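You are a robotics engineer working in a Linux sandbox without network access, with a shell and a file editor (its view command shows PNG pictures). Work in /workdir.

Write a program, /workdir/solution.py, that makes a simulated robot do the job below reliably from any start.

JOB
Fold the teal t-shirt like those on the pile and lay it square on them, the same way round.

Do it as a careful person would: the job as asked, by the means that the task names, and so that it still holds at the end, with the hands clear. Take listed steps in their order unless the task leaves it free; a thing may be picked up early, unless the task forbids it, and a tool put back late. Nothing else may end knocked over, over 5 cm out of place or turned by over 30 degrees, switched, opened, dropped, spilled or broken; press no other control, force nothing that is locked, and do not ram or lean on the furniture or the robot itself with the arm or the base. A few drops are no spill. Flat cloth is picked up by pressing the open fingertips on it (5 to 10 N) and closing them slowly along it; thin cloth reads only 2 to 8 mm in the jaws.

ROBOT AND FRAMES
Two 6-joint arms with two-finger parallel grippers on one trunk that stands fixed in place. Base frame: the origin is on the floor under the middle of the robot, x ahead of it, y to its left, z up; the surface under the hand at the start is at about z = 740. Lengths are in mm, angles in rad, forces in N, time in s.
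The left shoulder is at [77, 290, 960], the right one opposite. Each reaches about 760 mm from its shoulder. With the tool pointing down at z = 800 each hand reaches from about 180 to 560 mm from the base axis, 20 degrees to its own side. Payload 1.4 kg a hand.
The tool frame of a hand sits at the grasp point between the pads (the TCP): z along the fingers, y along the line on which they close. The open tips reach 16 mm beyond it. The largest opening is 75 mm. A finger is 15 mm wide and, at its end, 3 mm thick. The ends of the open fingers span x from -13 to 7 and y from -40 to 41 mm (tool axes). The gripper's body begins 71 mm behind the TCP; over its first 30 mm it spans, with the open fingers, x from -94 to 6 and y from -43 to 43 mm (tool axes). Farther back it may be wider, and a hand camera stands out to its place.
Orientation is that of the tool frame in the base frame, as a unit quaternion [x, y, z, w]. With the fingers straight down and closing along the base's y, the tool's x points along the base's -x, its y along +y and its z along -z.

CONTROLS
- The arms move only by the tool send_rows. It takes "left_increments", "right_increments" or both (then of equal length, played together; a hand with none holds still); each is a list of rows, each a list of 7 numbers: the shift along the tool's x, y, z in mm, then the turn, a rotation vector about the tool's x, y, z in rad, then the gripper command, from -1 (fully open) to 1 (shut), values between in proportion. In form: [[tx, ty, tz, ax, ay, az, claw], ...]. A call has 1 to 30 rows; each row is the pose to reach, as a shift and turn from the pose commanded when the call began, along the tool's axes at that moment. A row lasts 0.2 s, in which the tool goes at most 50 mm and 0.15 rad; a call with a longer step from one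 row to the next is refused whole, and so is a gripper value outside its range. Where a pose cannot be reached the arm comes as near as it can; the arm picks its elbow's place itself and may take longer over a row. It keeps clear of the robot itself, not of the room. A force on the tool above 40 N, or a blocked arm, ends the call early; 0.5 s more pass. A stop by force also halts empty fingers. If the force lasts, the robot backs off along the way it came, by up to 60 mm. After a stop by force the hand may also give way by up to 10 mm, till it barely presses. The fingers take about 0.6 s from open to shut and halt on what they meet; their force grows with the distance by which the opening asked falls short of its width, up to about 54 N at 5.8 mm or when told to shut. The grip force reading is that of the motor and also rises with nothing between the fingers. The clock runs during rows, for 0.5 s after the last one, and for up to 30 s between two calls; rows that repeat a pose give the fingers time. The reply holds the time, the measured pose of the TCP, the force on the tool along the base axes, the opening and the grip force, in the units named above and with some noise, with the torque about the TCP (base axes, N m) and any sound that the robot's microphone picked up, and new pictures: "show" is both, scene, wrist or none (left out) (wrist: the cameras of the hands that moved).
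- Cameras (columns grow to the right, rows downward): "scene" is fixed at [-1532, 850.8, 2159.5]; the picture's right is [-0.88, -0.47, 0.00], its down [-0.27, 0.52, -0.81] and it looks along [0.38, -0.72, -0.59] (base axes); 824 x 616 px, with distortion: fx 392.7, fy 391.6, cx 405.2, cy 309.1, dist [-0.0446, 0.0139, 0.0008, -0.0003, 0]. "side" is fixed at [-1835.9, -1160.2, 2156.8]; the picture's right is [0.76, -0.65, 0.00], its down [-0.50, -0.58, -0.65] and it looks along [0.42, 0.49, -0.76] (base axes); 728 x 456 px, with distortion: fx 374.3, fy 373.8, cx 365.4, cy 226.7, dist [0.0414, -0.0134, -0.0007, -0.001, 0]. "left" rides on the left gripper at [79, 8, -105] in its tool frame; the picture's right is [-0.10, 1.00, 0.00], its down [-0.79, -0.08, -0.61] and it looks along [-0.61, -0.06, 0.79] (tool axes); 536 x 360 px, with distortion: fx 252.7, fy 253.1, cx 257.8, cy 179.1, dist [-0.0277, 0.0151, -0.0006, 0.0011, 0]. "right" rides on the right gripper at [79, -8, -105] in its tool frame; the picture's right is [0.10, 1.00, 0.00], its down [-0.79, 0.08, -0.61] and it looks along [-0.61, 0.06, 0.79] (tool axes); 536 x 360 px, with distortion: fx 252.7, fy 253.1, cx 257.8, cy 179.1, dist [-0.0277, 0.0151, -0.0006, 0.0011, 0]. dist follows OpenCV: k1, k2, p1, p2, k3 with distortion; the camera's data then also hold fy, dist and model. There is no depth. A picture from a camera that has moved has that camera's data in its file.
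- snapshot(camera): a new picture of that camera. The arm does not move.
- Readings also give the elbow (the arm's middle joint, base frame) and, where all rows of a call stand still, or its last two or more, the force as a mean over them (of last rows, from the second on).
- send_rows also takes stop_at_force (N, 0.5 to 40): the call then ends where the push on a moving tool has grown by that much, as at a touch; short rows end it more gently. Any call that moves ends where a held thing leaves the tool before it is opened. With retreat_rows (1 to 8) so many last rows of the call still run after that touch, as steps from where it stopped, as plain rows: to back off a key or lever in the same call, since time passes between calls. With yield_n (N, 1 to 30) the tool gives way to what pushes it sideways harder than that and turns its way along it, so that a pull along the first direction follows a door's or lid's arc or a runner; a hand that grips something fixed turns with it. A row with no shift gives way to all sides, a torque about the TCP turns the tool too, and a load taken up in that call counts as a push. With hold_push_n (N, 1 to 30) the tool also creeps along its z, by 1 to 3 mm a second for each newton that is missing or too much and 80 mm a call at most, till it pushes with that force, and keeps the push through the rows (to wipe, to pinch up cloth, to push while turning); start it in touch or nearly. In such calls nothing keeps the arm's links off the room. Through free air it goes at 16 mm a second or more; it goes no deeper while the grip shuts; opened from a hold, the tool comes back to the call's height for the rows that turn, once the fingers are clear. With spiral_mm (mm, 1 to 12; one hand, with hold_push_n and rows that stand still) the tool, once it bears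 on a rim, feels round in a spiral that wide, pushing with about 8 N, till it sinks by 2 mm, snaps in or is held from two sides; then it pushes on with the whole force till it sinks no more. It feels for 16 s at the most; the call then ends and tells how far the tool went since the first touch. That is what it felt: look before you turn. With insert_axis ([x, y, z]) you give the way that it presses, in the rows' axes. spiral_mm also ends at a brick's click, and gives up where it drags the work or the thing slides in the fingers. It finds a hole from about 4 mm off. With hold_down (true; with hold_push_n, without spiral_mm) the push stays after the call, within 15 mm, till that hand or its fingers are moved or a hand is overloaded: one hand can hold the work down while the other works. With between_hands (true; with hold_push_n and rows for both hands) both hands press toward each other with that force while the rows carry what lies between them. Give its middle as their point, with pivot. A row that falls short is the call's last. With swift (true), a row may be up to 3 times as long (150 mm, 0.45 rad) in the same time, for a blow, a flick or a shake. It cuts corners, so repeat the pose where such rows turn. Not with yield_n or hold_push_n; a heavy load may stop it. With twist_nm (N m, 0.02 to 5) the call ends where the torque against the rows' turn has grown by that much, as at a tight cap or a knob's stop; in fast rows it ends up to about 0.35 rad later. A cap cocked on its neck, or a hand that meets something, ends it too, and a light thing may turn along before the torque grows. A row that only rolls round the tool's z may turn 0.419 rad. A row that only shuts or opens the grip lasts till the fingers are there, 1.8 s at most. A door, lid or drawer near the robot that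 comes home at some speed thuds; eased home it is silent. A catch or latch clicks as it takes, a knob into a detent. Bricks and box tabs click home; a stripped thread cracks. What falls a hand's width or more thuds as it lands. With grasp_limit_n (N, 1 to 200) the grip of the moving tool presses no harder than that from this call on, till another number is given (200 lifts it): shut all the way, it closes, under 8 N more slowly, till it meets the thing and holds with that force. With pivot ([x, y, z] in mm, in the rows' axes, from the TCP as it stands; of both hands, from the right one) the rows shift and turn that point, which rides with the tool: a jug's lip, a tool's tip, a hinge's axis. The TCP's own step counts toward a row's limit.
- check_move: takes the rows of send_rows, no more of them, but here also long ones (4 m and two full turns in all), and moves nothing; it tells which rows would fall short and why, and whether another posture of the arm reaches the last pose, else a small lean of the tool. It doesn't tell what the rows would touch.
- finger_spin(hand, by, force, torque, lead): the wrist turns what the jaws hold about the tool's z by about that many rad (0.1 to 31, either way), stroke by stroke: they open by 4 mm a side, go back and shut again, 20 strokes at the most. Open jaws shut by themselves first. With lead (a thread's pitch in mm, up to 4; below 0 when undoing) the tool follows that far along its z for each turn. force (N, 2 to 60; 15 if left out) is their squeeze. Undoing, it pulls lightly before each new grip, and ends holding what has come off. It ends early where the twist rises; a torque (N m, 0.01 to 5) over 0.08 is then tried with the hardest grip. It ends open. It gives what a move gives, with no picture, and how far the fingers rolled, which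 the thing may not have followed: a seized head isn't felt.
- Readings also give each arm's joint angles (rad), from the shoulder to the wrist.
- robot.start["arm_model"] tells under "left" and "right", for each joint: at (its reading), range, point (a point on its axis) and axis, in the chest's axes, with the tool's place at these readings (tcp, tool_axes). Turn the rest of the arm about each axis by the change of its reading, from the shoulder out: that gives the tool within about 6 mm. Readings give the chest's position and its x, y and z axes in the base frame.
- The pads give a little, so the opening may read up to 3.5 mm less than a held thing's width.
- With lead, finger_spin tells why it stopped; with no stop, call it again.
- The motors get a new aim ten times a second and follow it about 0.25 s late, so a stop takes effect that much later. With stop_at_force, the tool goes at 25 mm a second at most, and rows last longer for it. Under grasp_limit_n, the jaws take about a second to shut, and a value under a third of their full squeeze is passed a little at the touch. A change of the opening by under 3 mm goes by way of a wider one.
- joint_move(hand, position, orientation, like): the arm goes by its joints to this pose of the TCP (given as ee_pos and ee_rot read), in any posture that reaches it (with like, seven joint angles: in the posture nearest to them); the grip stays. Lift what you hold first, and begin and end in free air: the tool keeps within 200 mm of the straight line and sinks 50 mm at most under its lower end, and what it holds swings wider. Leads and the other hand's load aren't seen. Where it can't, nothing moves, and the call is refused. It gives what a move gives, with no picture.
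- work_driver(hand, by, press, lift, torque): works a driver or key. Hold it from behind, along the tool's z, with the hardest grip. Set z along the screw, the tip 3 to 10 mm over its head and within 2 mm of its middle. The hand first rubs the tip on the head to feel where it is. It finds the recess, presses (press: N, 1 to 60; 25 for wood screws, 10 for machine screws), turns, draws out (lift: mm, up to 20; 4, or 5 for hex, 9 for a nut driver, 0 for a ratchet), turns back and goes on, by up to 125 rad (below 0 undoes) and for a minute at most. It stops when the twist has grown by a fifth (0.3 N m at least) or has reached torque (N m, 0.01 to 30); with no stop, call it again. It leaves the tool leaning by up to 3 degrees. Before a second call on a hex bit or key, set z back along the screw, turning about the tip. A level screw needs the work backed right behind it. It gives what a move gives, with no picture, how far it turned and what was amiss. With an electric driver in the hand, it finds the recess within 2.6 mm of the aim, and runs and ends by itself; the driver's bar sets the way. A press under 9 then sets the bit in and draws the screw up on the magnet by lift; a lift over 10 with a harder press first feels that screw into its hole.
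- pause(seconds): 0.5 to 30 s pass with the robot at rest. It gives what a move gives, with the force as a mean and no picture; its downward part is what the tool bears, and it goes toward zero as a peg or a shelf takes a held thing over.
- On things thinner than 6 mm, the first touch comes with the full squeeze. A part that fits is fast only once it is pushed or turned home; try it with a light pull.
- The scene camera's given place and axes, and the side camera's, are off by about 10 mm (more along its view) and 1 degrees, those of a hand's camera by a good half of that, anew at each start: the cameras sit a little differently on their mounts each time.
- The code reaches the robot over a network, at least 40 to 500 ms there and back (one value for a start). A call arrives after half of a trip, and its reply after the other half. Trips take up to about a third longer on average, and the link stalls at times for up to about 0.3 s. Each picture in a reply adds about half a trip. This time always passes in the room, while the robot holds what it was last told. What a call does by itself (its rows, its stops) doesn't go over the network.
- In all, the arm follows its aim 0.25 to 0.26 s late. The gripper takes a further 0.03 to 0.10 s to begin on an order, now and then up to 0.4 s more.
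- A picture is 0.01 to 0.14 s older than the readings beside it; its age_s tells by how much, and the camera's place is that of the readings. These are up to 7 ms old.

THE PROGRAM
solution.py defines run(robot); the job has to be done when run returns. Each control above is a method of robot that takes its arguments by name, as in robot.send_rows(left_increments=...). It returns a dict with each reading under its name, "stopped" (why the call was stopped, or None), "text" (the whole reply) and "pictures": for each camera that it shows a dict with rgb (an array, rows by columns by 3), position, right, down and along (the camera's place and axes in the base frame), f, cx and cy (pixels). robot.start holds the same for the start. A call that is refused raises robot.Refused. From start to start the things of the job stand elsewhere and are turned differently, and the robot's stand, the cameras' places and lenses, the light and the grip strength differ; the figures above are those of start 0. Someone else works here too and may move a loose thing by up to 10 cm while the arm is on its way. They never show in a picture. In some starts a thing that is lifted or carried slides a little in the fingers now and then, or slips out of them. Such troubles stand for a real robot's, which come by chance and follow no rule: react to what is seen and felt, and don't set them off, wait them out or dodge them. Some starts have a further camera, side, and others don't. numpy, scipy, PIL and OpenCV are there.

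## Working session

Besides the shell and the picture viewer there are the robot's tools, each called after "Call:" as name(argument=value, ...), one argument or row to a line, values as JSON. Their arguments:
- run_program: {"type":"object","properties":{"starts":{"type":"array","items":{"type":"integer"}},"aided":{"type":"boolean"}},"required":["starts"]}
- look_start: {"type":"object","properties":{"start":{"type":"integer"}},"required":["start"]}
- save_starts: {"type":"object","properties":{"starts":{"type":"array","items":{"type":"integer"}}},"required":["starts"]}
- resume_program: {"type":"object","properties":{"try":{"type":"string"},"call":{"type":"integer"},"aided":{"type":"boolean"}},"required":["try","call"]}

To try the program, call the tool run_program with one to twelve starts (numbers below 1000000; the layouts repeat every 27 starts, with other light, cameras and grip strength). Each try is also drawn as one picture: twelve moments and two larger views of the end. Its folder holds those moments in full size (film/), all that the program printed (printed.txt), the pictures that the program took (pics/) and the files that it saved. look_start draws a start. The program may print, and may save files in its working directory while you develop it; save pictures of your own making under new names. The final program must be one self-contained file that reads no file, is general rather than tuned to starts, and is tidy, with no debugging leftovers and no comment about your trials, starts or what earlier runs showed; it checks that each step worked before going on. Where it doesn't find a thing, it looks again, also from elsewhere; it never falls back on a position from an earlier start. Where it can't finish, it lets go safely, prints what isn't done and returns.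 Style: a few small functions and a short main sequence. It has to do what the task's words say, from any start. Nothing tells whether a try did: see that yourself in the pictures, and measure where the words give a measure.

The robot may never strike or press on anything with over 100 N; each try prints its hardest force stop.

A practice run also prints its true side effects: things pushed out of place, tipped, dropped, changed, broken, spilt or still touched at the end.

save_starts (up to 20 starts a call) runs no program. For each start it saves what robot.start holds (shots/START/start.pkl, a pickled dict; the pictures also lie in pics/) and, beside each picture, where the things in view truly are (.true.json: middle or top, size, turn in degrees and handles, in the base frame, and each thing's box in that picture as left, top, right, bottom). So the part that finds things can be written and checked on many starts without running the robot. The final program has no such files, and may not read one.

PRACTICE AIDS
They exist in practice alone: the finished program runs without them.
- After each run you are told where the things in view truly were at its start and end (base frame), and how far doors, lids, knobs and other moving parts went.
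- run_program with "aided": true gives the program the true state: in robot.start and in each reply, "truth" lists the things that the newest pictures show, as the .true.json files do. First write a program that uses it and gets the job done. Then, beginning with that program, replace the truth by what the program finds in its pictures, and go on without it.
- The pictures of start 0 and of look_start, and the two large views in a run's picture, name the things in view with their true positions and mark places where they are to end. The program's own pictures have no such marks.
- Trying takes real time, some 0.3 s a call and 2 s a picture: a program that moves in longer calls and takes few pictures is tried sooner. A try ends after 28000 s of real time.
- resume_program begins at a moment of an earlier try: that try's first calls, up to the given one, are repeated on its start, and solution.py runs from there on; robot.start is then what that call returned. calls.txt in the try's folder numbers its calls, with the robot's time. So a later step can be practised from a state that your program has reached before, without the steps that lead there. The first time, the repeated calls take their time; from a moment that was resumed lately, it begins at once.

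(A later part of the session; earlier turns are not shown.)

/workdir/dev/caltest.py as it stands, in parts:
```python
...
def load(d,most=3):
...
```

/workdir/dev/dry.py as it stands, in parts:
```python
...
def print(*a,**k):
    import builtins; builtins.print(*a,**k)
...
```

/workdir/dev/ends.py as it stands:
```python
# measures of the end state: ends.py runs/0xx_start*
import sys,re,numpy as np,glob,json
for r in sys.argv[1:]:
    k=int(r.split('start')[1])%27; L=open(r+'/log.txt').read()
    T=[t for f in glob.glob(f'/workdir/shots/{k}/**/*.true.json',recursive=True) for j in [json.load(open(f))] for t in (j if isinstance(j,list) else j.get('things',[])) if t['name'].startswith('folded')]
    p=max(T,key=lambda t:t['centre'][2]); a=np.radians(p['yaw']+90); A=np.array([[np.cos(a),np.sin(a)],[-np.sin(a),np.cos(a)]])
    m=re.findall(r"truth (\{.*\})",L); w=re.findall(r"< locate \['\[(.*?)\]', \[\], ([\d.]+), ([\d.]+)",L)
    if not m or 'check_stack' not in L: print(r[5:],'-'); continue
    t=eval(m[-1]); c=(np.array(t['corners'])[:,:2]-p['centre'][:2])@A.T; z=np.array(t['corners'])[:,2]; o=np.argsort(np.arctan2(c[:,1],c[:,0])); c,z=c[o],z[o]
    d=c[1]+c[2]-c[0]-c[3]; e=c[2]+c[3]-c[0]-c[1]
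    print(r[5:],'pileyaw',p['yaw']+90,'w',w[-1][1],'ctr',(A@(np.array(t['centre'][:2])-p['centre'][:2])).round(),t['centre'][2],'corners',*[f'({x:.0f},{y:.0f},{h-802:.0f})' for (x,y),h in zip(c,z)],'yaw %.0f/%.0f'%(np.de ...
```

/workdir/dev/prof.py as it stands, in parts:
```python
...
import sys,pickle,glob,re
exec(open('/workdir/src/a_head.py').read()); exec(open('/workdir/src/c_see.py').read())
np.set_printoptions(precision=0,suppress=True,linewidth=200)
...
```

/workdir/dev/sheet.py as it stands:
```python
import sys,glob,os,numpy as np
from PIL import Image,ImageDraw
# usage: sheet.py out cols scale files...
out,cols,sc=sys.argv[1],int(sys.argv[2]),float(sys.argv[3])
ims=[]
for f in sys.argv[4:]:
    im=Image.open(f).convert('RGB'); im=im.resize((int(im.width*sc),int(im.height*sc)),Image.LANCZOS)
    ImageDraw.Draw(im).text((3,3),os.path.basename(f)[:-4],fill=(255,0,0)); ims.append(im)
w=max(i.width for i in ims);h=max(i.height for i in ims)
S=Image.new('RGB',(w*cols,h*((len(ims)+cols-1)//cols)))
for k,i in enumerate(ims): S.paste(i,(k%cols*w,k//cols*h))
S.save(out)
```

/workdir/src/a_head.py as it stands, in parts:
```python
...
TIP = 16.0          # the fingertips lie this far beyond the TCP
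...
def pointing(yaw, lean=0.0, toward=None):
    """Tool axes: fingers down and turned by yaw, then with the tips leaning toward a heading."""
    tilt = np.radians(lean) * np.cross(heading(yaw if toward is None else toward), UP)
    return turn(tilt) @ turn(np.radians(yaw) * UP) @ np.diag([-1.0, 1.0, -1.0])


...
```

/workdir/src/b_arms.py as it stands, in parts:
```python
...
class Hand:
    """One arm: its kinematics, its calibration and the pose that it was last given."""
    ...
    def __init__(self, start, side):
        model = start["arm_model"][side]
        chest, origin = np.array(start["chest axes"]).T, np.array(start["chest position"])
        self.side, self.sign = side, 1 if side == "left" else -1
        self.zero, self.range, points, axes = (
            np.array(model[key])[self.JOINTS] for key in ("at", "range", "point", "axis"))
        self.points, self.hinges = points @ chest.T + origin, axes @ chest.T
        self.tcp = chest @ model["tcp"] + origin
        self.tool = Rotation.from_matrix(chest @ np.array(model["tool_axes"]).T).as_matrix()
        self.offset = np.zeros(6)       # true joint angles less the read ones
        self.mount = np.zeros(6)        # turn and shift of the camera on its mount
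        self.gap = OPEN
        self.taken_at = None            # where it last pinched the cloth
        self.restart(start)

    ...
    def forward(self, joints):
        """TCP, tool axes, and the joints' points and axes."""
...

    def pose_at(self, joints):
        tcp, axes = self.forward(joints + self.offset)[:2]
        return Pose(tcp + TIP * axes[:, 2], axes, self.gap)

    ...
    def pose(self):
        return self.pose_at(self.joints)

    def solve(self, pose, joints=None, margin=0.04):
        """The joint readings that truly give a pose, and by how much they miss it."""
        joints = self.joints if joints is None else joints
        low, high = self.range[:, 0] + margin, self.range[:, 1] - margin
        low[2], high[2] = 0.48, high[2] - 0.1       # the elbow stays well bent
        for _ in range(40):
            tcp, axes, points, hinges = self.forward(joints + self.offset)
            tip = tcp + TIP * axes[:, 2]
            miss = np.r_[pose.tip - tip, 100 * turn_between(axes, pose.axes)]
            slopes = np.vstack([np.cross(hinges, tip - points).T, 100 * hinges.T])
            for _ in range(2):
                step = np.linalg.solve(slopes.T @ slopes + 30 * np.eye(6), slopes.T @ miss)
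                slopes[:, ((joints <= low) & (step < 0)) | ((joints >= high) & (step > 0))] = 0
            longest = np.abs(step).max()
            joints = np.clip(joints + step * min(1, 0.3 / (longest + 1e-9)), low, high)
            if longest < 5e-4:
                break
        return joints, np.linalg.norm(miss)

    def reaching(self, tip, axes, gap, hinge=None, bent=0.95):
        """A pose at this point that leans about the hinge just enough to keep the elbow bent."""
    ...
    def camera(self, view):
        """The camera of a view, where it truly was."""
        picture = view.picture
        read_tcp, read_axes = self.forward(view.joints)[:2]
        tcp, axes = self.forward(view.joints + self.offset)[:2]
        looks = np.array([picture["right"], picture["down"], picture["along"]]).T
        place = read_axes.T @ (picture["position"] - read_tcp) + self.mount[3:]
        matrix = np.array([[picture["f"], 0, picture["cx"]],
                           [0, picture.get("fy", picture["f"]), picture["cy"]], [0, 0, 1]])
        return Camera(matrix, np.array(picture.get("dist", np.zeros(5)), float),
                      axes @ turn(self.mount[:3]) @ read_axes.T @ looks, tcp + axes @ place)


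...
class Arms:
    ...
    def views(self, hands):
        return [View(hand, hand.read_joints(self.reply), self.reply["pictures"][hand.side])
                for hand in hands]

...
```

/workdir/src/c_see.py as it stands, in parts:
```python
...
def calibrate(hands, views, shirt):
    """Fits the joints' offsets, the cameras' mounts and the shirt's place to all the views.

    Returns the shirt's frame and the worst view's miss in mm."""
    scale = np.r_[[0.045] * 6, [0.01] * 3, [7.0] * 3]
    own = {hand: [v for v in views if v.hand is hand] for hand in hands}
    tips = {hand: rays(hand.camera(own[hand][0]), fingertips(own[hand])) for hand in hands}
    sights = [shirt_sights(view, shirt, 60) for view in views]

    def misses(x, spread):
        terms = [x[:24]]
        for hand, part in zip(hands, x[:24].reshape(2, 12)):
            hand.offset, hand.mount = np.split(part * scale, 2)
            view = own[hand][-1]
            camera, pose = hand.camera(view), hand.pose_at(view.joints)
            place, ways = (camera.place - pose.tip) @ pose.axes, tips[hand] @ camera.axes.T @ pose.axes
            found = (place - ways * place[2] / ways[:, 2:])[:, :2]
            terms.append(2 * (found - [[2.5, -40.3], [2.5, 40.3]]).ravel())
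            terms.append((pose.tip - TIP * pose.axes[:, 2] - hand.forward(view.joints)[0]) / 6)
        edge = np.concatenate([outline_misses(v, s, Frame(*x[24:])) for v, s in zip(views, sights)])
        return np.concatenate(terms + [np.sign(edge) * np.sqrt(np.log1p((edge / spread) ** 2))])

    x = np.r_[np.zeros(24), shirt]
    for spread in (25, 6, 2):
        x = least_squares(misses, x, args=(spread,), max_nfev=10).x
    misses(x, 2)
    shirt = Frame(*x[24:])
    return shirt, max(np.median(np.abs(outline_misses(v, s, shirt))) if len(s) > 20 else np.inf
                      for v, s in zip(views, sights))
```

```bash
cd /workdir && python3 - <<'E'
import re
s=open('src/b_arms.py').read()
s=s.replace("""        self.mount = np.zeros(6)        # turn""","""        self.shift = np.zeros(3)        # true place of the arm less the read one
        self.mount = np.zeros(6)        # turn""")
s=s.replace("""    def pose_at(self, joints):
        tcp, axes = self.forward(joints + self.offset)[:2]
""","""    def truly(self, joints):
        \"\"\"The same for the real arm that has these readings.\"\"\"
        tcp, axes, points, hinges = self.forward(joints + self.offset)
        return tcp + self.shift, axes, points + self.shift, hinges

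    def pose_at(self, joints):
        tcp, axes = self.truly(joints)[:2]
""")
s=s.replace("tcp, axes, points, hinges = self.forward(joints + self.offset)\n            tip","tcp, axes, points, hinges = self.truly(joints)\n            tip")
s=s.replace("tcp, axes = self.forward(view.joints + self.offset)[:2]","tcp, axes = self.truly(view.joints)[:2]")
open('src/b_arms.py','w').write(s)
s=open('src/c_see.py').read()
s=s.replace('''"""Fits the joints' offsets, the cameras' mounts and the shirt's place to all the views.''','''"""Fits the arms' offsets, the cameras' mounts and the shirt's place to all the views.''')
s=s.replace("scale = np.r_[[0.045] * 6, [0.01] * 3, [7.0] * 3]","scale = np.repeat([0.012, 0.06, 25.0, 0.01, 7.0], 3)")
s=s.replace("terms = [x[:24]]","terms = [x[:30]]").replace("x[:24].reshape(2, 12)","x[:30].reshape(2, 15)").replace("x[24:]","x[30:]").replace("np.zeros(24)","np.zeros(30)")
s=s.replace("hand.offset, hand.mount = np.split(part * scale, 2)\n            view = own[hand][-1]","hand.offset, hand.shift, hand.mount = np.split(part * scale, [6, 9])\n            view = own[hand][0]")
s=s.replace("terms.append((pose.tip - TIP * pose.axes[:, 2] - hand.forward(view.joints)[0]) / 6)","terms.append((hand.truly(view.joints)[0] - hand.forward(view.joints)[0]) / 4)")
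s=s.replace("terms + [np.sign(edge) * np.sqrt(np.log1p((edge / spread) ** 2))]","terms + [np.sign(edge) * np.sqrt(np.log1p((edge / spread) ** 2)) / 2]")
open('src/c_see.py','w').write(s)
E
cat dev/dry.py; python3 dev/caltest.py runs/030_start{5,19,21,16} | cut -c1-200
python3 - <<'E'
import pickle,glob
exec(''.join(open(f).read() for f in sorted(glob.glob('/workdir/src/[a-d]_*.py'))))
st=pickle.load(open('/workdir/shots/0/start.pkl','rb')); h=Hand(st,'left')
for r in range(460,660,20):
    o=[]
    for b in (0.95,0.8,0.65,0.5):
        try: p=h.reaching([60+r,300,740],pointing(0),0,bent=b); o.append(round(np.degrees(np.arccos(-p.axes[2,2]))))
        except Trouble: o.append(None)
    print(r,o)
E
```

```text
# kinematic dry run of the motions on all layouts, with ideal perception
import pickle,sys,json,glob
src=''.join(open(f).read() for f in sorted(glob.glob('/workdir/src/[a-f]_*.py')))+open('/workdir/dev/harness.py').read()+''.join(open(f).read() for f in sys.argv[1:])
exec(src)
st=pickle.load(open('/workdir/shots/0/start.pkl','rb'))
def layout(k):
    T={}
    for f in glob.glob(f'/workdir/shots/{k}/**/*.true.json',recursive=True):
        j=json.load(open(f))
        for t in (j if isinstance(j,list) else j.get('things',[])): T.setdefault(t['name'],[]).append(t)
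    c=np.array(T['teal t-shirt'][0]['corners'])[:,:2]; h=c[np.argsort(c[:,0])[:2]]; h=h[np.argsort(h[:,1])]; d=h[1]-h[0]
    p=max(T['folded teal t-shirt'],key=lambda t:t['centre'][2])
    return Frame(*(h.mean(0)-[8,0]),np.degrees(np.arctan2(-d[0],d[1]))),Frame(p['centre'][0]-10,p['centre'][1],p['yaw']+90)
NOTES={}
def note(what,val,low=True):
    f=sys._getframe(2)
    while f.f_code.co_name in('move','<dictcomp>','command_','send'): f=f.f_back
    key=(what,f.f_code.co_name,f.f_lineno-0)
    NOTES[key]=(min if low else max)(NOTES.get(key,val),val)
_cmd=Hand.command
def command_(self,pose):
    j,e=self.solve(pose)
    if j[2]<0.9 and os.environ.get("E"): note('elbow',round(float(j[2]),2))
    if e>8: note('miss',round(e),False)
    if e>4 and os.environ.get('V'): print('  ',self.side,pose.tip.round(),j.round(2).tolist(),round(e))
    r=_cmd(self,pose)
    a=apart(A.left,A.left.joints,A.right,A.right.joints)
    if a[0]<160 and min(a[1:])<5: note('apart',a[0])
    return r
Hand.command=command_
Arms.send=lambda self,paths,show:[setattr(h,'sent',p[-1][:2]) for h,p in paths.items()]
Arms.views=lambda self,hands:[View(h,None,None) for h in hands]
Arms.push=lambda s,h:7; Arms.holds=lambda s,h:True
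edge_shift=lambda *a:np.zeros(3)
_press=press
find_pile=lambda arms,s:(arms.move({arms.right:[over_pile(arms.right,Frame(380,-390,0)),over_pile(arms.right,PILE)]}),(arms.right,PILE))[1]
def press(arms,poses,*a):
    if sys._getframe(1).f_code.co_name=="take_edge":
        for h,p in poses.items():
            w=sys._getframe(1).f_locals["grips"][h][1]; y=p.axes[:,1]*np.sign(p.axes[:,1]@w); print("   %s(%d,%d)%+.0f"%(h.side[0],p.tip[0],p.tip[1],np.degrees(np.arcsin(y[2]))),end="")
    return _press(arms,poses,*a)
log=lambda *a,**k:None
def print(*a,**k):
    import builtins; builtins.print(*a,**k)
def edge_points(view,height,wanted=None,most=0):
    p=np.array([PILE.at(*q) for q in FOLDED]); return np.vstack([p+t*(np.roll(p,1,0)-p) for t in np.linspace(0,1,8)])
def locate(arms,s):
    if not s.spread: s=s._replace(width=195,frame=s.frame._replace(x=min(s.frame.x,222)) if s.start>100 else s.frame)
    overview(arms,s); return s
fit_pile=lambda p,g:(PILE,999)
def check_stack(arms,hand,pile): arms.move({hand: [over_pile(hand, pile)]})
def survey(arms):
    global A; A=arms
    for x, y, yaw, lean in ((330, 150, 0, 0), (390, 240, 45, 0), (420, 270, 90, 10)):
        arms.move({h: [h.reaching([x, h.sign * y + 40, 935.0], pointing(-h.sign * yaw, lean), OPEN)] for h in arms.hands})
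    return Shirt(SH)
class Rb: start=st
import os
mark=lambda *a,**k:None
for k in eval(os.environ.get('K','range(27)')):
    SH,PILE=layout(k); NOTES.clear(); which=lambda r:k
    try: main(Rb); r=''
    except Trouble as t: r=t
    print(k,np.array(SH).round(),np.array(PILE).round(),r,' '.join(f'{a[0]}:{a[1]}:{a[2]}={v}' for a,v in NOTES.items()))
5 guess [-6.6 -6.6  4.1] fit [-3.2  9.6 -0.8] miss [0.2 0.2 0.4 0.8 0.5 0.7] [ 0.1 -0.4 -0.2 -5.4 -0.1  0.6] [ 0.1 -0.   0.2  3.6 -1.4  2.8] 10.5s
19 guess [12.2  3.2 -1. ] fit [-0.3 -4.4 -0.2] miss [0.3 0.2 0.6 0.5 0.5 0.5] [ 0.3  0.1  0.2  4.3 -2.6 -2. ] [ 0.2 -0.1 -0.  -0.4  0.2 -0.9] 8.9s
21 guess [23.5 -6.2  2.1] fit [-1.5  4.2  0.3] miss [0.8 0.6 0.7 0.9 0.5 0.8] [ 0.4 -0.1  0.1  1.3  1.3 -0.6] [ 0.5  0.1  0.2  4.3 -2.4 -0.9] 9.5s
16 guess [-13.4  -6.4   0.5] fit [-0.7 -1.3  0.7] miss [0.5 0.4 1.3 0.5 0.3 0.5] [ 0.4 -0.2  0.  -1.1  0.6 -0.7] [ 0.4 -0.2  0.  -0.9 -0.9  1.1] 8.0s
460 [2, 0, 0, 0]
480 [6, 4, 0, 0]
500 [10, 8, 6, 4]
520 [14, 12, 10, 8]
540 [18, 16, 14, 12]
560 [24, 20, 18, 18]
580 [28, 26, 24, 22]
600 [32, 30, 28, 26]
620 [38, 34, 32, 30]
640 [42, 40, 36, 36]
```

```bash
cd /workdir && for r in 023 024; do grep -E '^(<|>|!)|apart|stopped' runs/${r}_start19/log.txt | cut -c1-170 | head -24; echo; done; grep -l 'stopped in' runs/02[1-9]*/log.txt runs/030*/log.txt; grep -h apart runs/024*/log.txt runs/030*/log.txt | sed 's/.*apart//' | sort -n | head -30 | tr '\n' '|'; sed -n '120,400p' runs/030_start19/log.txt | grep -E '^(<|!)|apart|truth|take_edge [lr]|w[0-9]\.' | cut -c1-200 | head -70
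```

```text
> survey
< survey ['[206.5  47.3  19.8]', [1, -1], 186.0, 0.0]
> draw_out
> press
< press {'l': 2.0, 'r': 6.5}
> locate
< locate ['[235.8  36.5  23.6]', [1, -1], 186.0, 0.0]
< draw_out ['[235.8  36.5  23.6]', [1, -1], 186.0, 0.0]
> fold_side
> take_edge
> press
< press {'l': 2.0}
< take_edge {'l': '[-13.2  -3.2   0. ]'}
> take_edge
> press
< press {'r': 2.0}
< take_edge {'r': '[-8.6 -5.   0. ]'}
       swing r aim [561.4 -10.5 758. ] err [-2.9 -4.1 -0.8] l aim [254.8 -97.2 758. ] err [-2.1  2.7 -0.7] apart 168 2.9 1.6
       fold_side r aim [561.4 -10.5 761. ] err [ 2.7 -0.7  5.9] l aim [254.8 -97.2 761. ] err [-1.9  3.9 -2.9] apart 168 2.9 1.6
> locate
< locate ['[207.1 -54.    3.2]', [1], 190.8, 20.8]
< fold_side ['[207.1 -54.    3.2]', [1], 190.8, 20.8]
> fold_side
> take_edge

> survey
< survey ['[206.7  46.6  20.1]', [1, -1], 186.0, 0.0]
> draw_out
> press
< press {'l': 5.3, 'r': 22.3}
> locate
< locate ['[242.1  35.   24.3]', [1, -1], 186.0, 0.0]
< draw_out ['[242.1  35.   24.3]', [1, -1], 186.0, 0.0]
> fold_side
> take_edge
> press
< press {'l': 6.0}
< take_edge {'l': '[-14.   -4.1   0. ]'}
> take_edge
> press
< press {'r': 2.0}
< take_edge {'r': '[-4.9 -8.9  0. ]'}
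> locate
< locate ['[223.1 -56.3   1.9]', [1], 170.6, 10.7]
< fold_side ['[223.1 -56.3   1.9]', [1], 170.6, 10.7]
> fold_side
> take_edge
> press
< press {'r': 10.2}

runs/023_start21/log.txt
runs/023_start24/log.txt
runs/030_start19/log.txt
 100 2.7 1.4| 103 2.7 1.4| 110 5.9 5.9| 111 5.9 5.9| 111 5.9 5.9| 112 2.4 1.4| 112 5.9 5.9| 114 2.4 1.4| 114 2.4 1.4| 114 5.8 5.9| 114 5.8 5.9| 114 5.9 5.9| 114 5.9 5.9| 115 5.8 5.9| 115 5.8 5.9| 115 5.8 5.9| 115 5.9 5.9| 115 5.9 5.9| 115 5.9 5.9| 116 2.3 1.4| 116 5.8 5.9| 116 5.9 5.9| 116 5.9 5.9| 117 5.9 5.9| 117 5.9 5.9| 117 5.9 5.9| 117 5.9 5.9| 117 5.9 5.9| 118 5.9 5.9| 119 5.9 5.8|       take_edge l aim [298.4 -94.  761.2] err [ -9.7  11.9 -12.2]
< press {'l': 9.1}
[46] send_rows t=95.5 real 39 l:[308.3, -101.7, 761.7] F[2.0, -4.2, 3.7] w3.2 stops so far: 1, the hardest at 40 N
       take_edge l aim [289.4 -73.4 730.9] err [  5.6 -13.2  12.4]
< take_edge {'l': '[-9.3  6.7  0. ]'}
[47] send_rows t=97.8 real 40 l:[292.4, -68.8, 773.7] F[0.3, -0.4, -0.4] w3.2 stops so far: 1, the hardest at 40 N
       take_edge r aim [622.2 -60.8 786.8] err [-1.7 -1.1 -3. ]
       take_edge r aim [613.3 -62.9 763.8] err [-6.7 -5.  -6. ]
<! press stopped in row 3 (right hand): the force on the tool passed its limit at 40 N (the readings are from after the stop); the commanded pose is now the measured one
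<! take_edge stopped in row 3 (right hand): the force on the tool passed its limit at 40 N (the readings are from after the stop); the commanded pose is now the measured one
<! fold_side stopped in row 3 (right hand): the force on the tool passed its limit at 40 N (the readings are from after the stop); the commanded pose is now the measured one
! Trying again: stopped in row 3 (right hand): the force on the tool passed its limit at 40 N (the readings are from after the stop); the commanded pose is now the measured one.
[52] send_rows t=107.0 real 40 l:[310.8, -105.2, 765.0] F[-1.1, 1.8, 0.6] w3.2 stops so far: 2, the hardest at 40 N
       let_go l aim [292.6 -80.7 750. ] err [ 5.8 -8.5 -3.1] apart 116 2.3 1.4
       let_go l aim [292.6 -80.7 758. ] err [-1.  2. -8.] r aim [615.9 -65.8 758.4] err [-0.5  1.1 -6.7] apart 114 2.4 1.4
       let_go l aim [292.6 -80.7 828. ] err [ 2.3 -2.2 -8.3] r aim [615.9 -65.8 828.4] err [ 4.5  1.7 -0.9] apart 103 2.7 1.4
< let_go None
    truth {'centre': [445.0, 113.0, 743.0], 'corners': [[292.0, -96.0, 753.0], [628.0, -77.0, 742.0], [453.0, 389.0, 743.0], [175.0, 158.0, 753.0]], 'top_z': 761.0}
< locate ['[216.8  30.2  22.6]', [1, -1], 186.0, 0.0]
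       take_edge l aim [301.4 -99.8 784.2] err [-0.9 -0.8  1.4]
       take_edge l aim [300.8 -88.1 761.2] err [-7.6  9.8 -7.8]
< press {'l': 10.8}
[66] send_rows t=134.8 real 35 l:[308.9, -92.4, 761.2] F[3.5, -2.3, 4.4] w5.2 stops so far: 2, the hardest at 40 N
       take_edge l aim [292.1 -67.3 729.2] err [  3.7 -10.6  14.4]
< take_edge {'l': '[-0.6 11.8  0. ]'}
[67] send_rows t=137.1 real 45 l:[295.5, -64.6, 775.5] F[0.9, -1.2, 0.6] w3.6 stops so far: 2, the hardest at 40 N
       take_edge r aim [616.5 -64.8 786.9] err [-1.6 -3.7 -0. ]
       take_edge r aim [612.9 -62.8 763.9] err [-2.8 -5.1  0.8]
< press {'r': 2.0}
[72] send_rows t=146.1 real 29 r:[610.5, -54.5, 758.0] F[-4.5, -1.9, 2.5] w2.1 stops so far: 2, the hardest at 40 N
       take_edge r aim [607.9 -40.5 738. ] err [ 6.  -2.8  9.5]
< take_edge {'r': '[-3.5  2.   0. ]'}
[73] send_rows t=151.3 real 69 l:[276.7, -144.2, 799.6] F[0.9, -1.9, -1.4] w3.6 r:[562.9, -191.3, 859.7] F[4.2, 0.7, 0.7] w2.1 stops so far: 2, the hardest at 40 N
[74] send_rows t=155.3 real 55 l:[279.0, -77.9, 774.6] F[-0.1, -0.2, 1.5] w3.6 r:[567.1, -13.0, 770.2] F[-4.1, -1.7, 0.7] w2.0 stops so far: 2, the hardest at 40 N
    truth {'centre': [457.0, 1.0, 745.0], 'corners': [[251.0, -118.0, 744.0], [647.0, -112.0, 743.0], [552.0, 233.0, 742.0], [216.0, 104.0, 742.0]], 'top_z': 784.0}
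< locate ['[208.8 -57.    4.6]', [1], 169.3, 29.0]
< fold_side ['[208.8 -57.    4.6]', [1], 169.3, 29.0]
       take_edge r aim [224.5  97.2 784.2] err [-3.6 -2.5 -4. ]
       take_edge r aim [236.   93.5 761.2] err [-3.2 -2.9 -0.7]
< press {'r': 2.0}
[83] send_rows t=175.2 real 35 r:[246.3, 81.4, 761.2] F[2.1, 4.9, 3.6] w2.9 stops so far: 2, the hardest at 40 N
       take_edge r aim [237.8  71.1 738. ] err [-1.3  9.1  9.1]
< take_edge {'r': '[11.4 -3.7  0. ]'}
[84] send_rows t=177.5 real 35 r:[245.5, 54.2, 763.6] F[0.7, 1.3, -0.4] w2.9 stops so far: 2, the hardest at 40 N
       take_edge l aim [520.8 210.1 785.3] err [-2.4 -2.1 -6.9]
       take_edge l aim [509.5 213.7 762.3] err [-10.4   0.3  -8.8]
< press {'l': 12.2}
[91] send_rows t=187.2 real 37 l:[535.7, 190.3, 756.8] F[-4.9, 0.9, 2.8] w4.8 stops so far: 2, the hardest at 40 N
       take_edge l aim [515.2 191.8 727.8] err [ 1.9  1.4 10.2]
< take_edge {'l': '[-11.3   3.6   0. ]'}
[92] send_rows t=190.9 real 53 l:[569.1, 140.8, 869.5] F[-1.1, -0.1, -1.4] w4.8 r:[287.0, 96.5, 793.2] F[2.0, 2.1, -0.9] w2.9 stops so far: 2, the hardest at 40 N
[93] send_rows t=194.9 real 61 l:[565.8, -43.2, 784.1] F[-3.6, 2.1, 0.7] w4.8 r:[286.7, 31.1, 767.4] F[-0.4, 0.8, 1.1] w2.9 stops so far: 2, the hardest at 40 N
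       swing l aim [558.7 -38.9 758. ] err [-0.6  0.4  0.4] r aim [279.4  42.3 758. ] err [-3.4 -3.4 -3.2] apart 163 1.8 2.9
       fold_side l aim [558.7 -38.9 761. ] err [ 0.9 -1.5  3.6] r aim [279.4  42.3 761. ] err [-4.  -3.4 -5.1] apart 163 1.8 2.9
    truth {'centre': [464.0, -5.0, 748.0], 'corners': [[237.0, -62.0, 743.0], [646.0, -105.0, 743.0], [645.0, 93.0, 750.0], [245.0, 79.0, 742.0]], 'top_z': 782.0}
< locate ['[212.1 -17.4   2.4]', [], 192.0, 20.6]
< fold_side ['[212.1 -17.4   2.4]', [], 192.0, 20.6]
       take_edge l aim [243.6  46.  786. ] err [-3.5  1.5 -3.6] r aim [248.7 -77.9 786. ] err [-1.2 -4.6 -4.1] apart 125 5.9 5.8
       take_edge l aim [234.   45.9 760. ] err [-8.4  8.3 -5.4] r aim [243.6 -78.  760. ] err [-8.  -9.6 -4.8] apart 124 5.9 5.8
       press l aim [234.   45.9 738. ] err [ 0.9 -3.2  8.1] r aim [243.6 -78.  738. ] err [-3.7 -6.1  4.4] apart 124 5.9 5.8
< press {'l': 2.0, 'r': 2.0}
[102] send_rows t=213.2 real 36 l:[269.8, 32.2, 768.3] F[-4.9, 2.6, 9.8] w3.0 r:[265.7, -87.6, 756.2] F[-4.4, -4.4, 13.3] w0.1 stops so far: 2, the hardest at 40 N
       take_edge l aim [256.5  46.8 738. ] err [ 0.1 -9.4  8.6] r aim [266.  -77.1 738. ] err [-7.6 -3.9  4.5] apart 125 5.9 5.8
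<! take_edge the cloth is not in the fingers
<! fold_in_half the cloth is not in the fingers
! Trying again: the cloth is not in the fingers.
[103] send_rows t=214.3 real 23 l:[257.2, 43.6, 770.2] F[-0.6, 0.2, 1.3] w3.2 stops so far: 2, the hardest at 40 N
       let_go l aim [248.5  46.5 750. ] err [-3.9  2.8 -1.2] apart 125 5.9 5.8
       let_go l aim [248.5  46.5 758. ] err [-2.   1.8 -2. ] r aim [266.  -77.1 746. ] err [-6.3 -0.9 -0.7] apart 125 5.9 5.8
       let_go l aim [248.5  46.5 828. ] err [ 5.8 -5.8  3.6] r aim [266.  -77.1 816. ] err [5.8 8.5 5. ] apart 126 5.9 5.8
```

View /workdir/runs/030_start19/film.png

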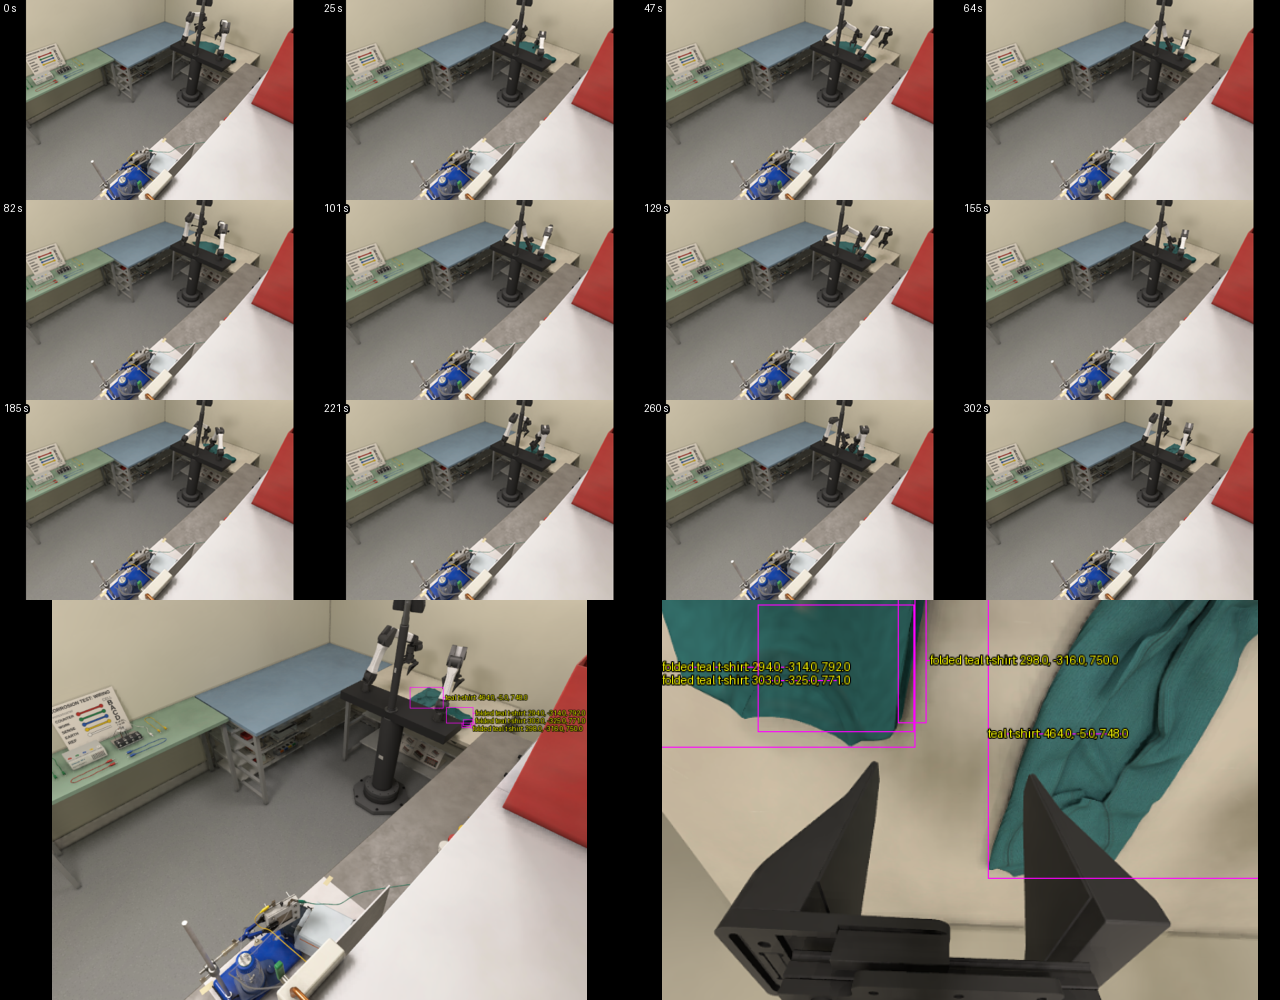

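```bash
cd /workdir && python3 dev/ends.py runs/030_start*; python3 dev/sheet.py dev/s.png 3 0.8 $(for k in 21 22 24 7 16 23; do ls runs/030_start$k/s*.png; done)
```

```text
030_start13 pileyaw -32.0 w 208.6 ctr [-16.  11.] 803.0 corners (-111,-74,40) (63,-131,-48) (119,79,6) (-47,197,-54) yaw -27/-14 top 55.0
030_start15 pileyaw 8.0 w 205.9 ctr [-10.   1.] 812.0 corners (-114,-80,20) (74,-107,36) (108,102,-42) (-92,106,8) yaw -5/-8 top 40.0
030_start16 pileyaw -12.0 w 194.5 ctr [-7. 13.] 806.0 corners (-101,-91,30) (88,-102,9) (107,103,-35) (-90,106,-3) yaw -2/-4 top 42.0
030_start19 -
030_start20 pileyaw 22.0 w 186.4 ctr [-17.   4.] 812.0 corners (-102,-87,15) (96,-71,9) (103,110,-58) (-111,92,13) yaw 5/1 top 49.0
030_start21 pileyaw -17.0 w 177.6 ctr [-10.   3.] 815.0 corners (-108,-77,31) (64,-102,14) (112,108,5) (-86,103,10) yaw -3/-10 top 52.0
030_start22 pileyaw 27.0 w 191.2 ctr [-9. -9.] 814.0 corners (-96,-97,28) (81,-106,-8) (116,87,-16) (-93,88,13) yaw -2/-6 top 52.0
030_start23 pileyaw -3.0 w 206.1 ctr [-7. 29.] 807.0 corners (-118,-48,15) (61,-101,7) (109,102,-34) (-38,142,2) yaw -16/-18 top 42.0
030_start24 pileyaw 24.0 w 201.2 ctr [-1. 21.] 807.0 corners (-107,-74,18) (80,-107,7) (63,167,-49) (-12,151,-20) yaw -4/-9 top 47.0
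030_start3 pileyaw -14.0 w 201.7 ctr [-17.  20.] 805.0 corners (-91,-84,43) (77,-103,0) (111,95,-29) (-94,170,-32) yaw -14/-4 top 59.0
030_start5 -
030_start7 pileyaw 18.0 w 194.7 ctr [-6. 19.] 803.0 corners (-102,-88,17) (83,-102,11) (63,142,-50) (-82,111,-5) yaw 3/-0 top 42.0
```

View /workdir/dev/s.png

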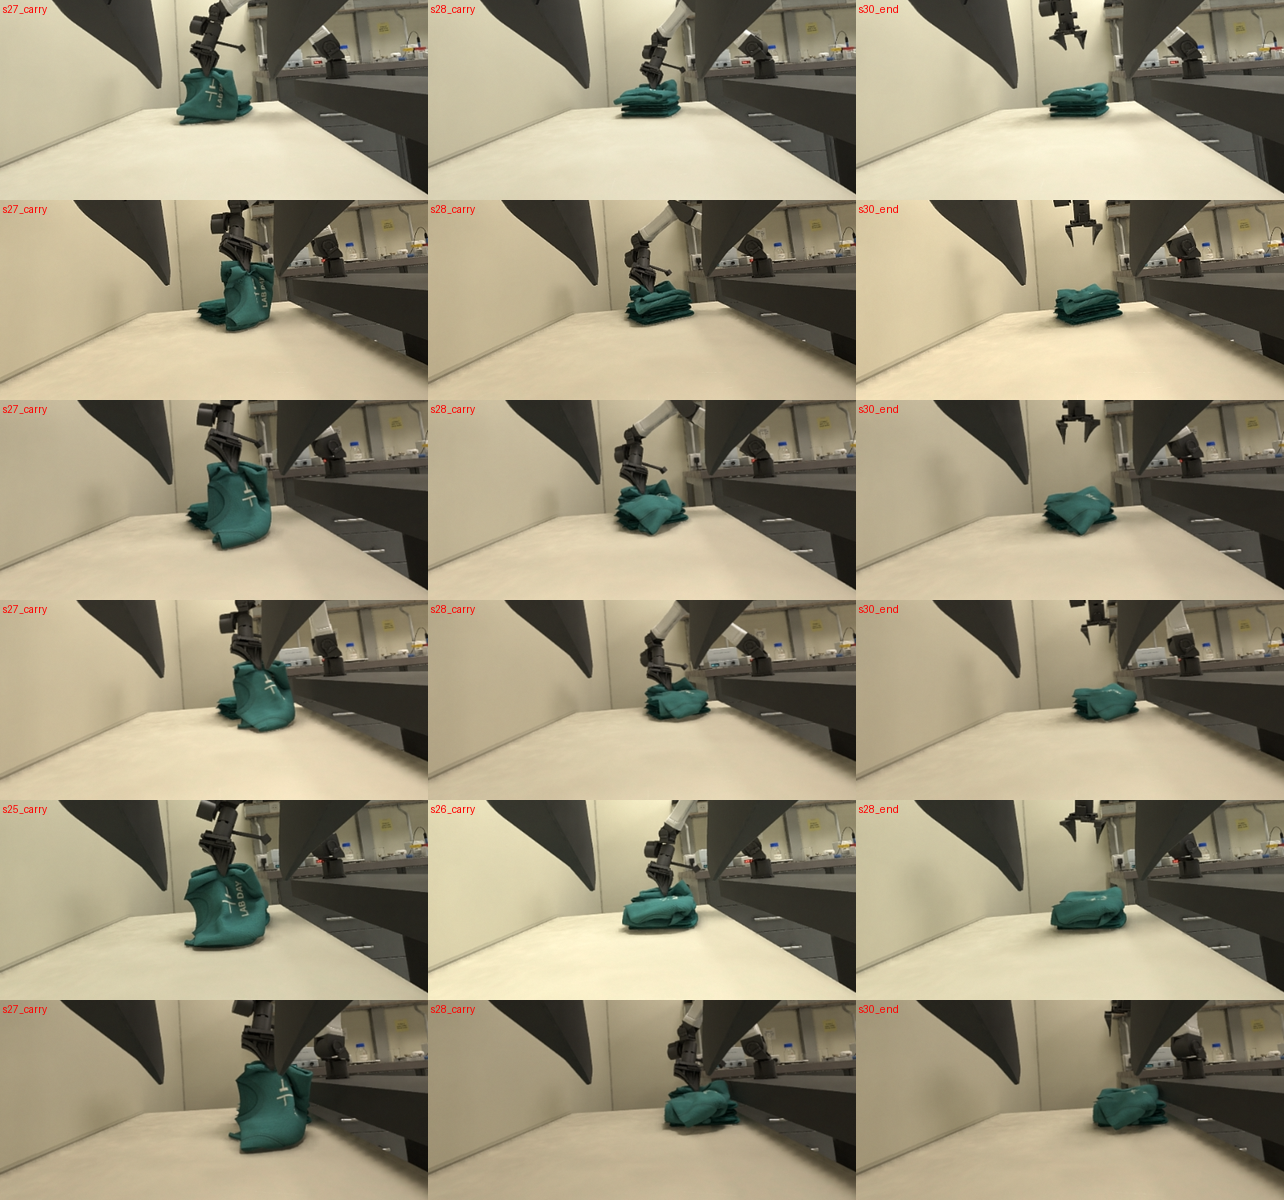

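```bash
cd /workdir && for k in 21 3 13 22 24 23 20 15 7 16; do echo == $k; sed -n '/MARK pack/,$p' runs/030_start$k/log.txt | grep -E '^< (find_pile|slide|press|take_edge)|slide r aim' | cut -c1-110 | grep -v 'slide r aim.* 8[0-9][0-9]\.' | tr '\n' ' ' | sed 's/  */ /g'; grep '^< fold_in_half' runs/030_start$k/log.txt; done; python3 dev/sheet.py dev/s.png 4 0.6 $(for k in 21 22 24 7 16 23 3 13; do ls runs/030_start$k/v*locate_r.png | tail -1;  ls runs/030_start$k/v*check_stack_r.png; done)
```

```text
== 21
< find_pile ['right', '[ 432.9 -469.5 -17.6]'] slide r aim [519.3 7.5 774. ] err [-5.1 0.8 -1.1] < press {'r': 11.9} slide r aim [336.5 -66.3 740.1] err [22.3 18. 11.8] < slide ['[ 63.2 -65.2 2.2]', [], 177.6, 221.9] < press {'r': 2.0} < take_edge {'r': '[-0.1 8.1 0. ]'} < fold_in_half ['[225.5   1.1   1.3]', [], 164.5, 222.8]
== 3
< find_pile ['right', '[ 470. -343.3 -12.7]'] slide r aim [517.1 -19.8 774. ] err [-3.5 0. 0.2] < press {'r': 16.2} slide r aim [336.7 -60.2 735.8] err [29.3 11.6 13.5] < slide ['[ 72.2 -32.6 -3.3]', [], 201.7, 219.5] < press {'r': 2.0} < take_edge {'r': '[-0.2 -3.5 0. ]'} < fold_in_half ['[225.    0.7  -4. ]', [], 187.2, 220.6]
== 13
< find_pile ['right', '[ 354.9 -413.4 -32. ]'] slide r aim [510.3 -14.9 774. ] err [-5. 1.2 -0.5] < press {'r': 13.6} slide r aim [299.3 -63.5 738.4] err [23.8 9.7 10.9] < slide ['[ 37.5 -19.7 -5.6]', [], 208.6, 220.5] < press {'r': 2.0} < take_edge {'r': '[-0.3 -7.4 0. ]'} < fold_in_half ['[217.1 -14.1  -0.1]', [], 191.8, 221.4]
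== 22
< find_pile ['right', '[ 412. -396.8 28.2]'] slide r aim [512.9 -9.1 774. ] err [-8.8 -3.3 -0.6] < press {'r': 14.5} slide r aim [337. -64.1 737.5] err [24.5 10.9 11.7] < slide ['[ 69.1 -40.4 -3.2]', [], 191.2, 222.5] < press {'r': 2.0} < take_edge {'r': '[0.2 5.5 0. ]'} < fold_in_half ['[219.  -9.  -0.]', [], 183.2, 222.7]
== 24
< find_pile ['right', '[ 440.9 -329.6 24.2]'] slide r aim [506.2 -10.2 774. ] err [-7.4 0. 1.1] < press {'r': 27.1} slide r aim [337.5 -63.7 724.9] err [29.8 14. 19.7] < slide ['[ 76.5 -29.7 -4.8]', [], 201.2, 220.4] < press {'r': 11.6} < take_edge {'r': '[0.2 3. 0. ]'} < fold_in_half ['[212.5  -8.2  -0.4]', [], 191.4, 222.4]
== 23
< find_pile ['right', '[ 275.7 -312.5 -3.8]'] slide r aim [507.8 -8.7 774. ] err [-6.5 -1.5 -1.3] < press {'r': 17.0} slide r aim [288.8 -64.2 735. ] err [32.7 13. 13.6] < slide ['[ 28. -43.4 -1.4]', [], 206.1, 220.8] < press {'r': 2.0} < take_edge {'r': '[-0. -2. 0.]'} < fold_in_half ['[213.9  -9.4   0.1]', [], 185.9, 222.9]
== 20
< find_pile ['right', '[ 437.6 -434.8 21.9]'] slide r aim [516.5 -10.6 774. ] err [-6.6 -0.4 -0.9] < press {'r': 17.8} slide r aim [336.9 -59.7 734.2] err [30.1 12.2 15. ] < slide ['[ 69.6 -22.3 -5.6]', [], 186.4, 223.5] < press {'r': 2.0} < take_edge {'r': '[0.3 5. 0. ]'} < fold_in_half ['[223.8  18.3  -5.6]', [], 172.7, 223.4]
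== 15
< find_pile ['right', '[ 304.9 -432.8 7.9]'] slide r aim [512.3 -10.2 774. ] err [-6.8 -1.2 0.7] < press {'r': 11.7} slide r aim [288.5 -61.9 740.3] err [20.5 9.2 9.5] < slide ['[ 23.4 -42. -2.2]', [], 205.9, 220.4] < press {'r': 2.0} < take_edge {'r': '[-0.1 -3.2 0. ]'} < fold_in_half ['[218.8   3.6  -2.7]', [], 188.9, 222.6]
== 7
< find_pile ['right', '[ 333.8 -418.9 18.1]'] slide r aim [514.7 -9.3 774. ] err [-7.4 -2.4 -0.9] < press {'r': 12.5} slide r aim [288.2 -65.2 739.5] err [28.4 12.8 11.3] < slide ['[ 20.7 -54.4 -0. ]', [], 194.7, 221.0] < press {'r': 2.0} < take_edge {'r': '[0. 1.6 0. ]'} < fold_in_half ['[220.1 -16.9   1.5]', [], 185.5, 224.4]
== 16
< find_pile ['right', '[ 393.6 -318.4 -10.8]'] slide r aim [509.9 -13.7 774. ] err [-6.4 -4.3 -2.2] < press {'r': 9.0} slide r aim [337.2 -62.6 743. ] err [16.8 6.6 8.4] < slide ['[ 64.2 -39.6 -2.5]', [], 194.5, 216.6] < press {'r': 2.0} < take_edge {'r': '[-0. -0.2 0. ]'} < fold_in_half ['[218.7  -6.   -1.5]', [], 182.6, 217.7]
```

View /workdir/dev/s.png

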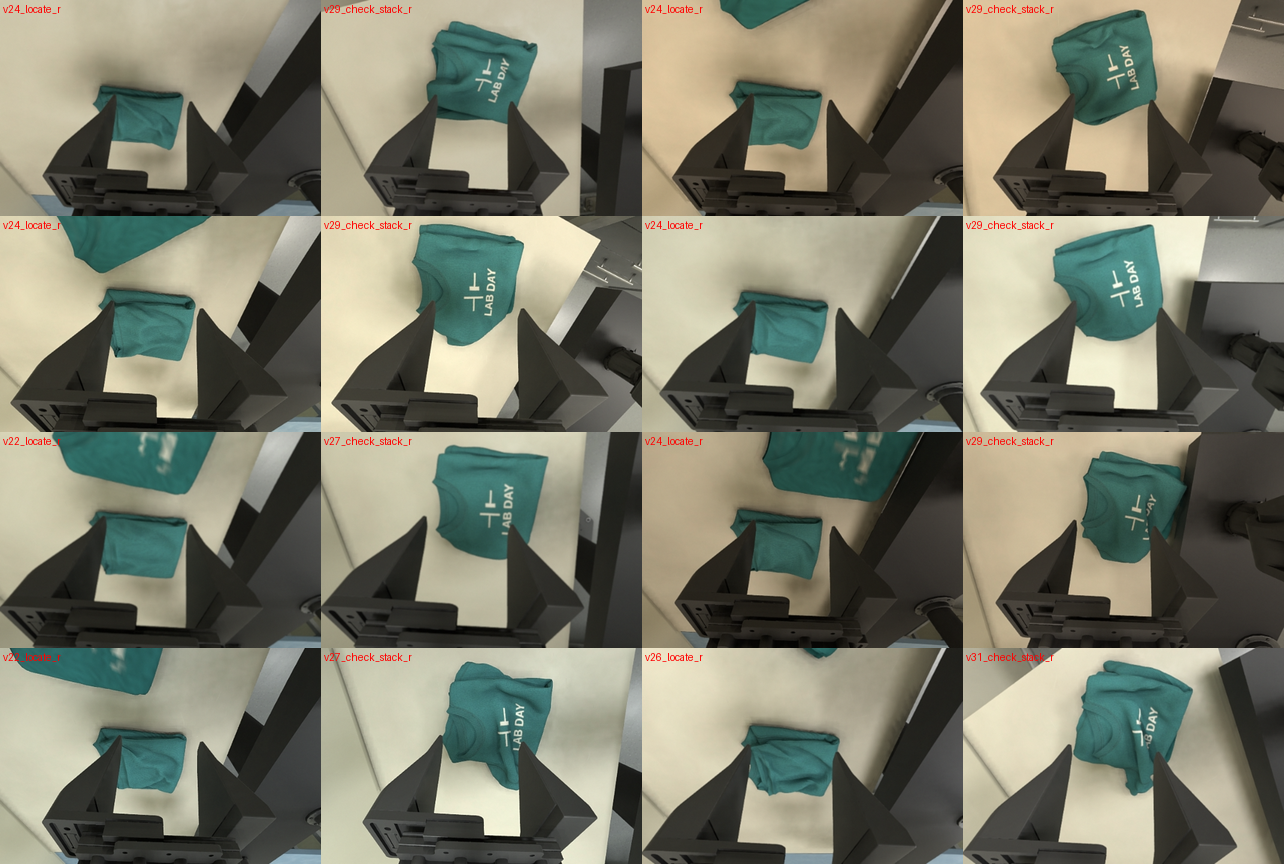

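```bash
cd /workdir && tail -14 runs/030_start23/log.txt | cut -c1-250; ls runs/030_start23/film; python3 - <<'E'
from PIL import Image
im=Image.open('/workdir/runs/030_start23/film.png'); print(im.size)
a=im.crop((0,600,1280,1000))
b=Image.open(sorted(__import__('glob').glob('/workdir/runs/030_start23/s*end.png'))[0]); b=b.crop((250,30,536,200)).resize((1144,680),Image.LANCZOS)
o=Image.new('RGB',(1280,1080)); o.paste(a,(0,0)); o.paste(b,(0,400)); o.save('/workdir/dev/s.png')
E
```

```text
[84] snapshot t=None real 4 taken
> let_go
[85] send_rows t=194.4 real 11 l:[398.2, 250.5, 917.2] F[0.0, 0.1, -0.1] w75.1 r:[272.6, -298.0, 1025.3] F[0.4, -0.5, -1.6] w74.8
       let_go l aim [400. 230. 908.] err [ 0.   2.3 -1.5] r aim [ 271.  -307.2 1010. ] err [-0.6  0.4  0.4]
[86] send_rows t=195.2 real 7 l:[398.3, 250.6, 917.4] F[-0.9, 0.5, -0.9] w75.1 r:[272.6, -298.0, 1025.4] F[0.7, -0.3, -0.3] w74.8
       let_go l aim [400. 230. 908.] err [ 0.6  2.4 -1.1] r aim [ 271.  -307.2 1010. ] err [-0.4  0.5  0.7]
[87] send_rows t=199.1 real 33 l:[348.6, 193.2, 936.0] F[-2.1, 0.2, -0.3] w75.1
       let_go l aim [350. 190. 920.] err [ 1.9  0.  -1.5]
[88] send_rows t=202.8 real 31 r:[356.6, -191.5, 936.8] F[0.0, 0.3, 2.3] w74.8
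       let_go r aim [ 350. -190.  920.] err [-1.7 -3.5 -1. ]
[89] joint_move t=203.6 real 6
[90] joint_move t=204.4 real 6
< let_go None
! Not done: the shirt is folded but does not lie square on the pile (the shirt hangs over the pile's edge).
00_0s.png
01_20s.png
02_41s.png
03_53s.png
04_70s.png
05_89s.png
06_100s.png
07_120s.png
08_138s.png
09_155s.png
10_186s.png
11_204s.png
(1280, 1000)
```

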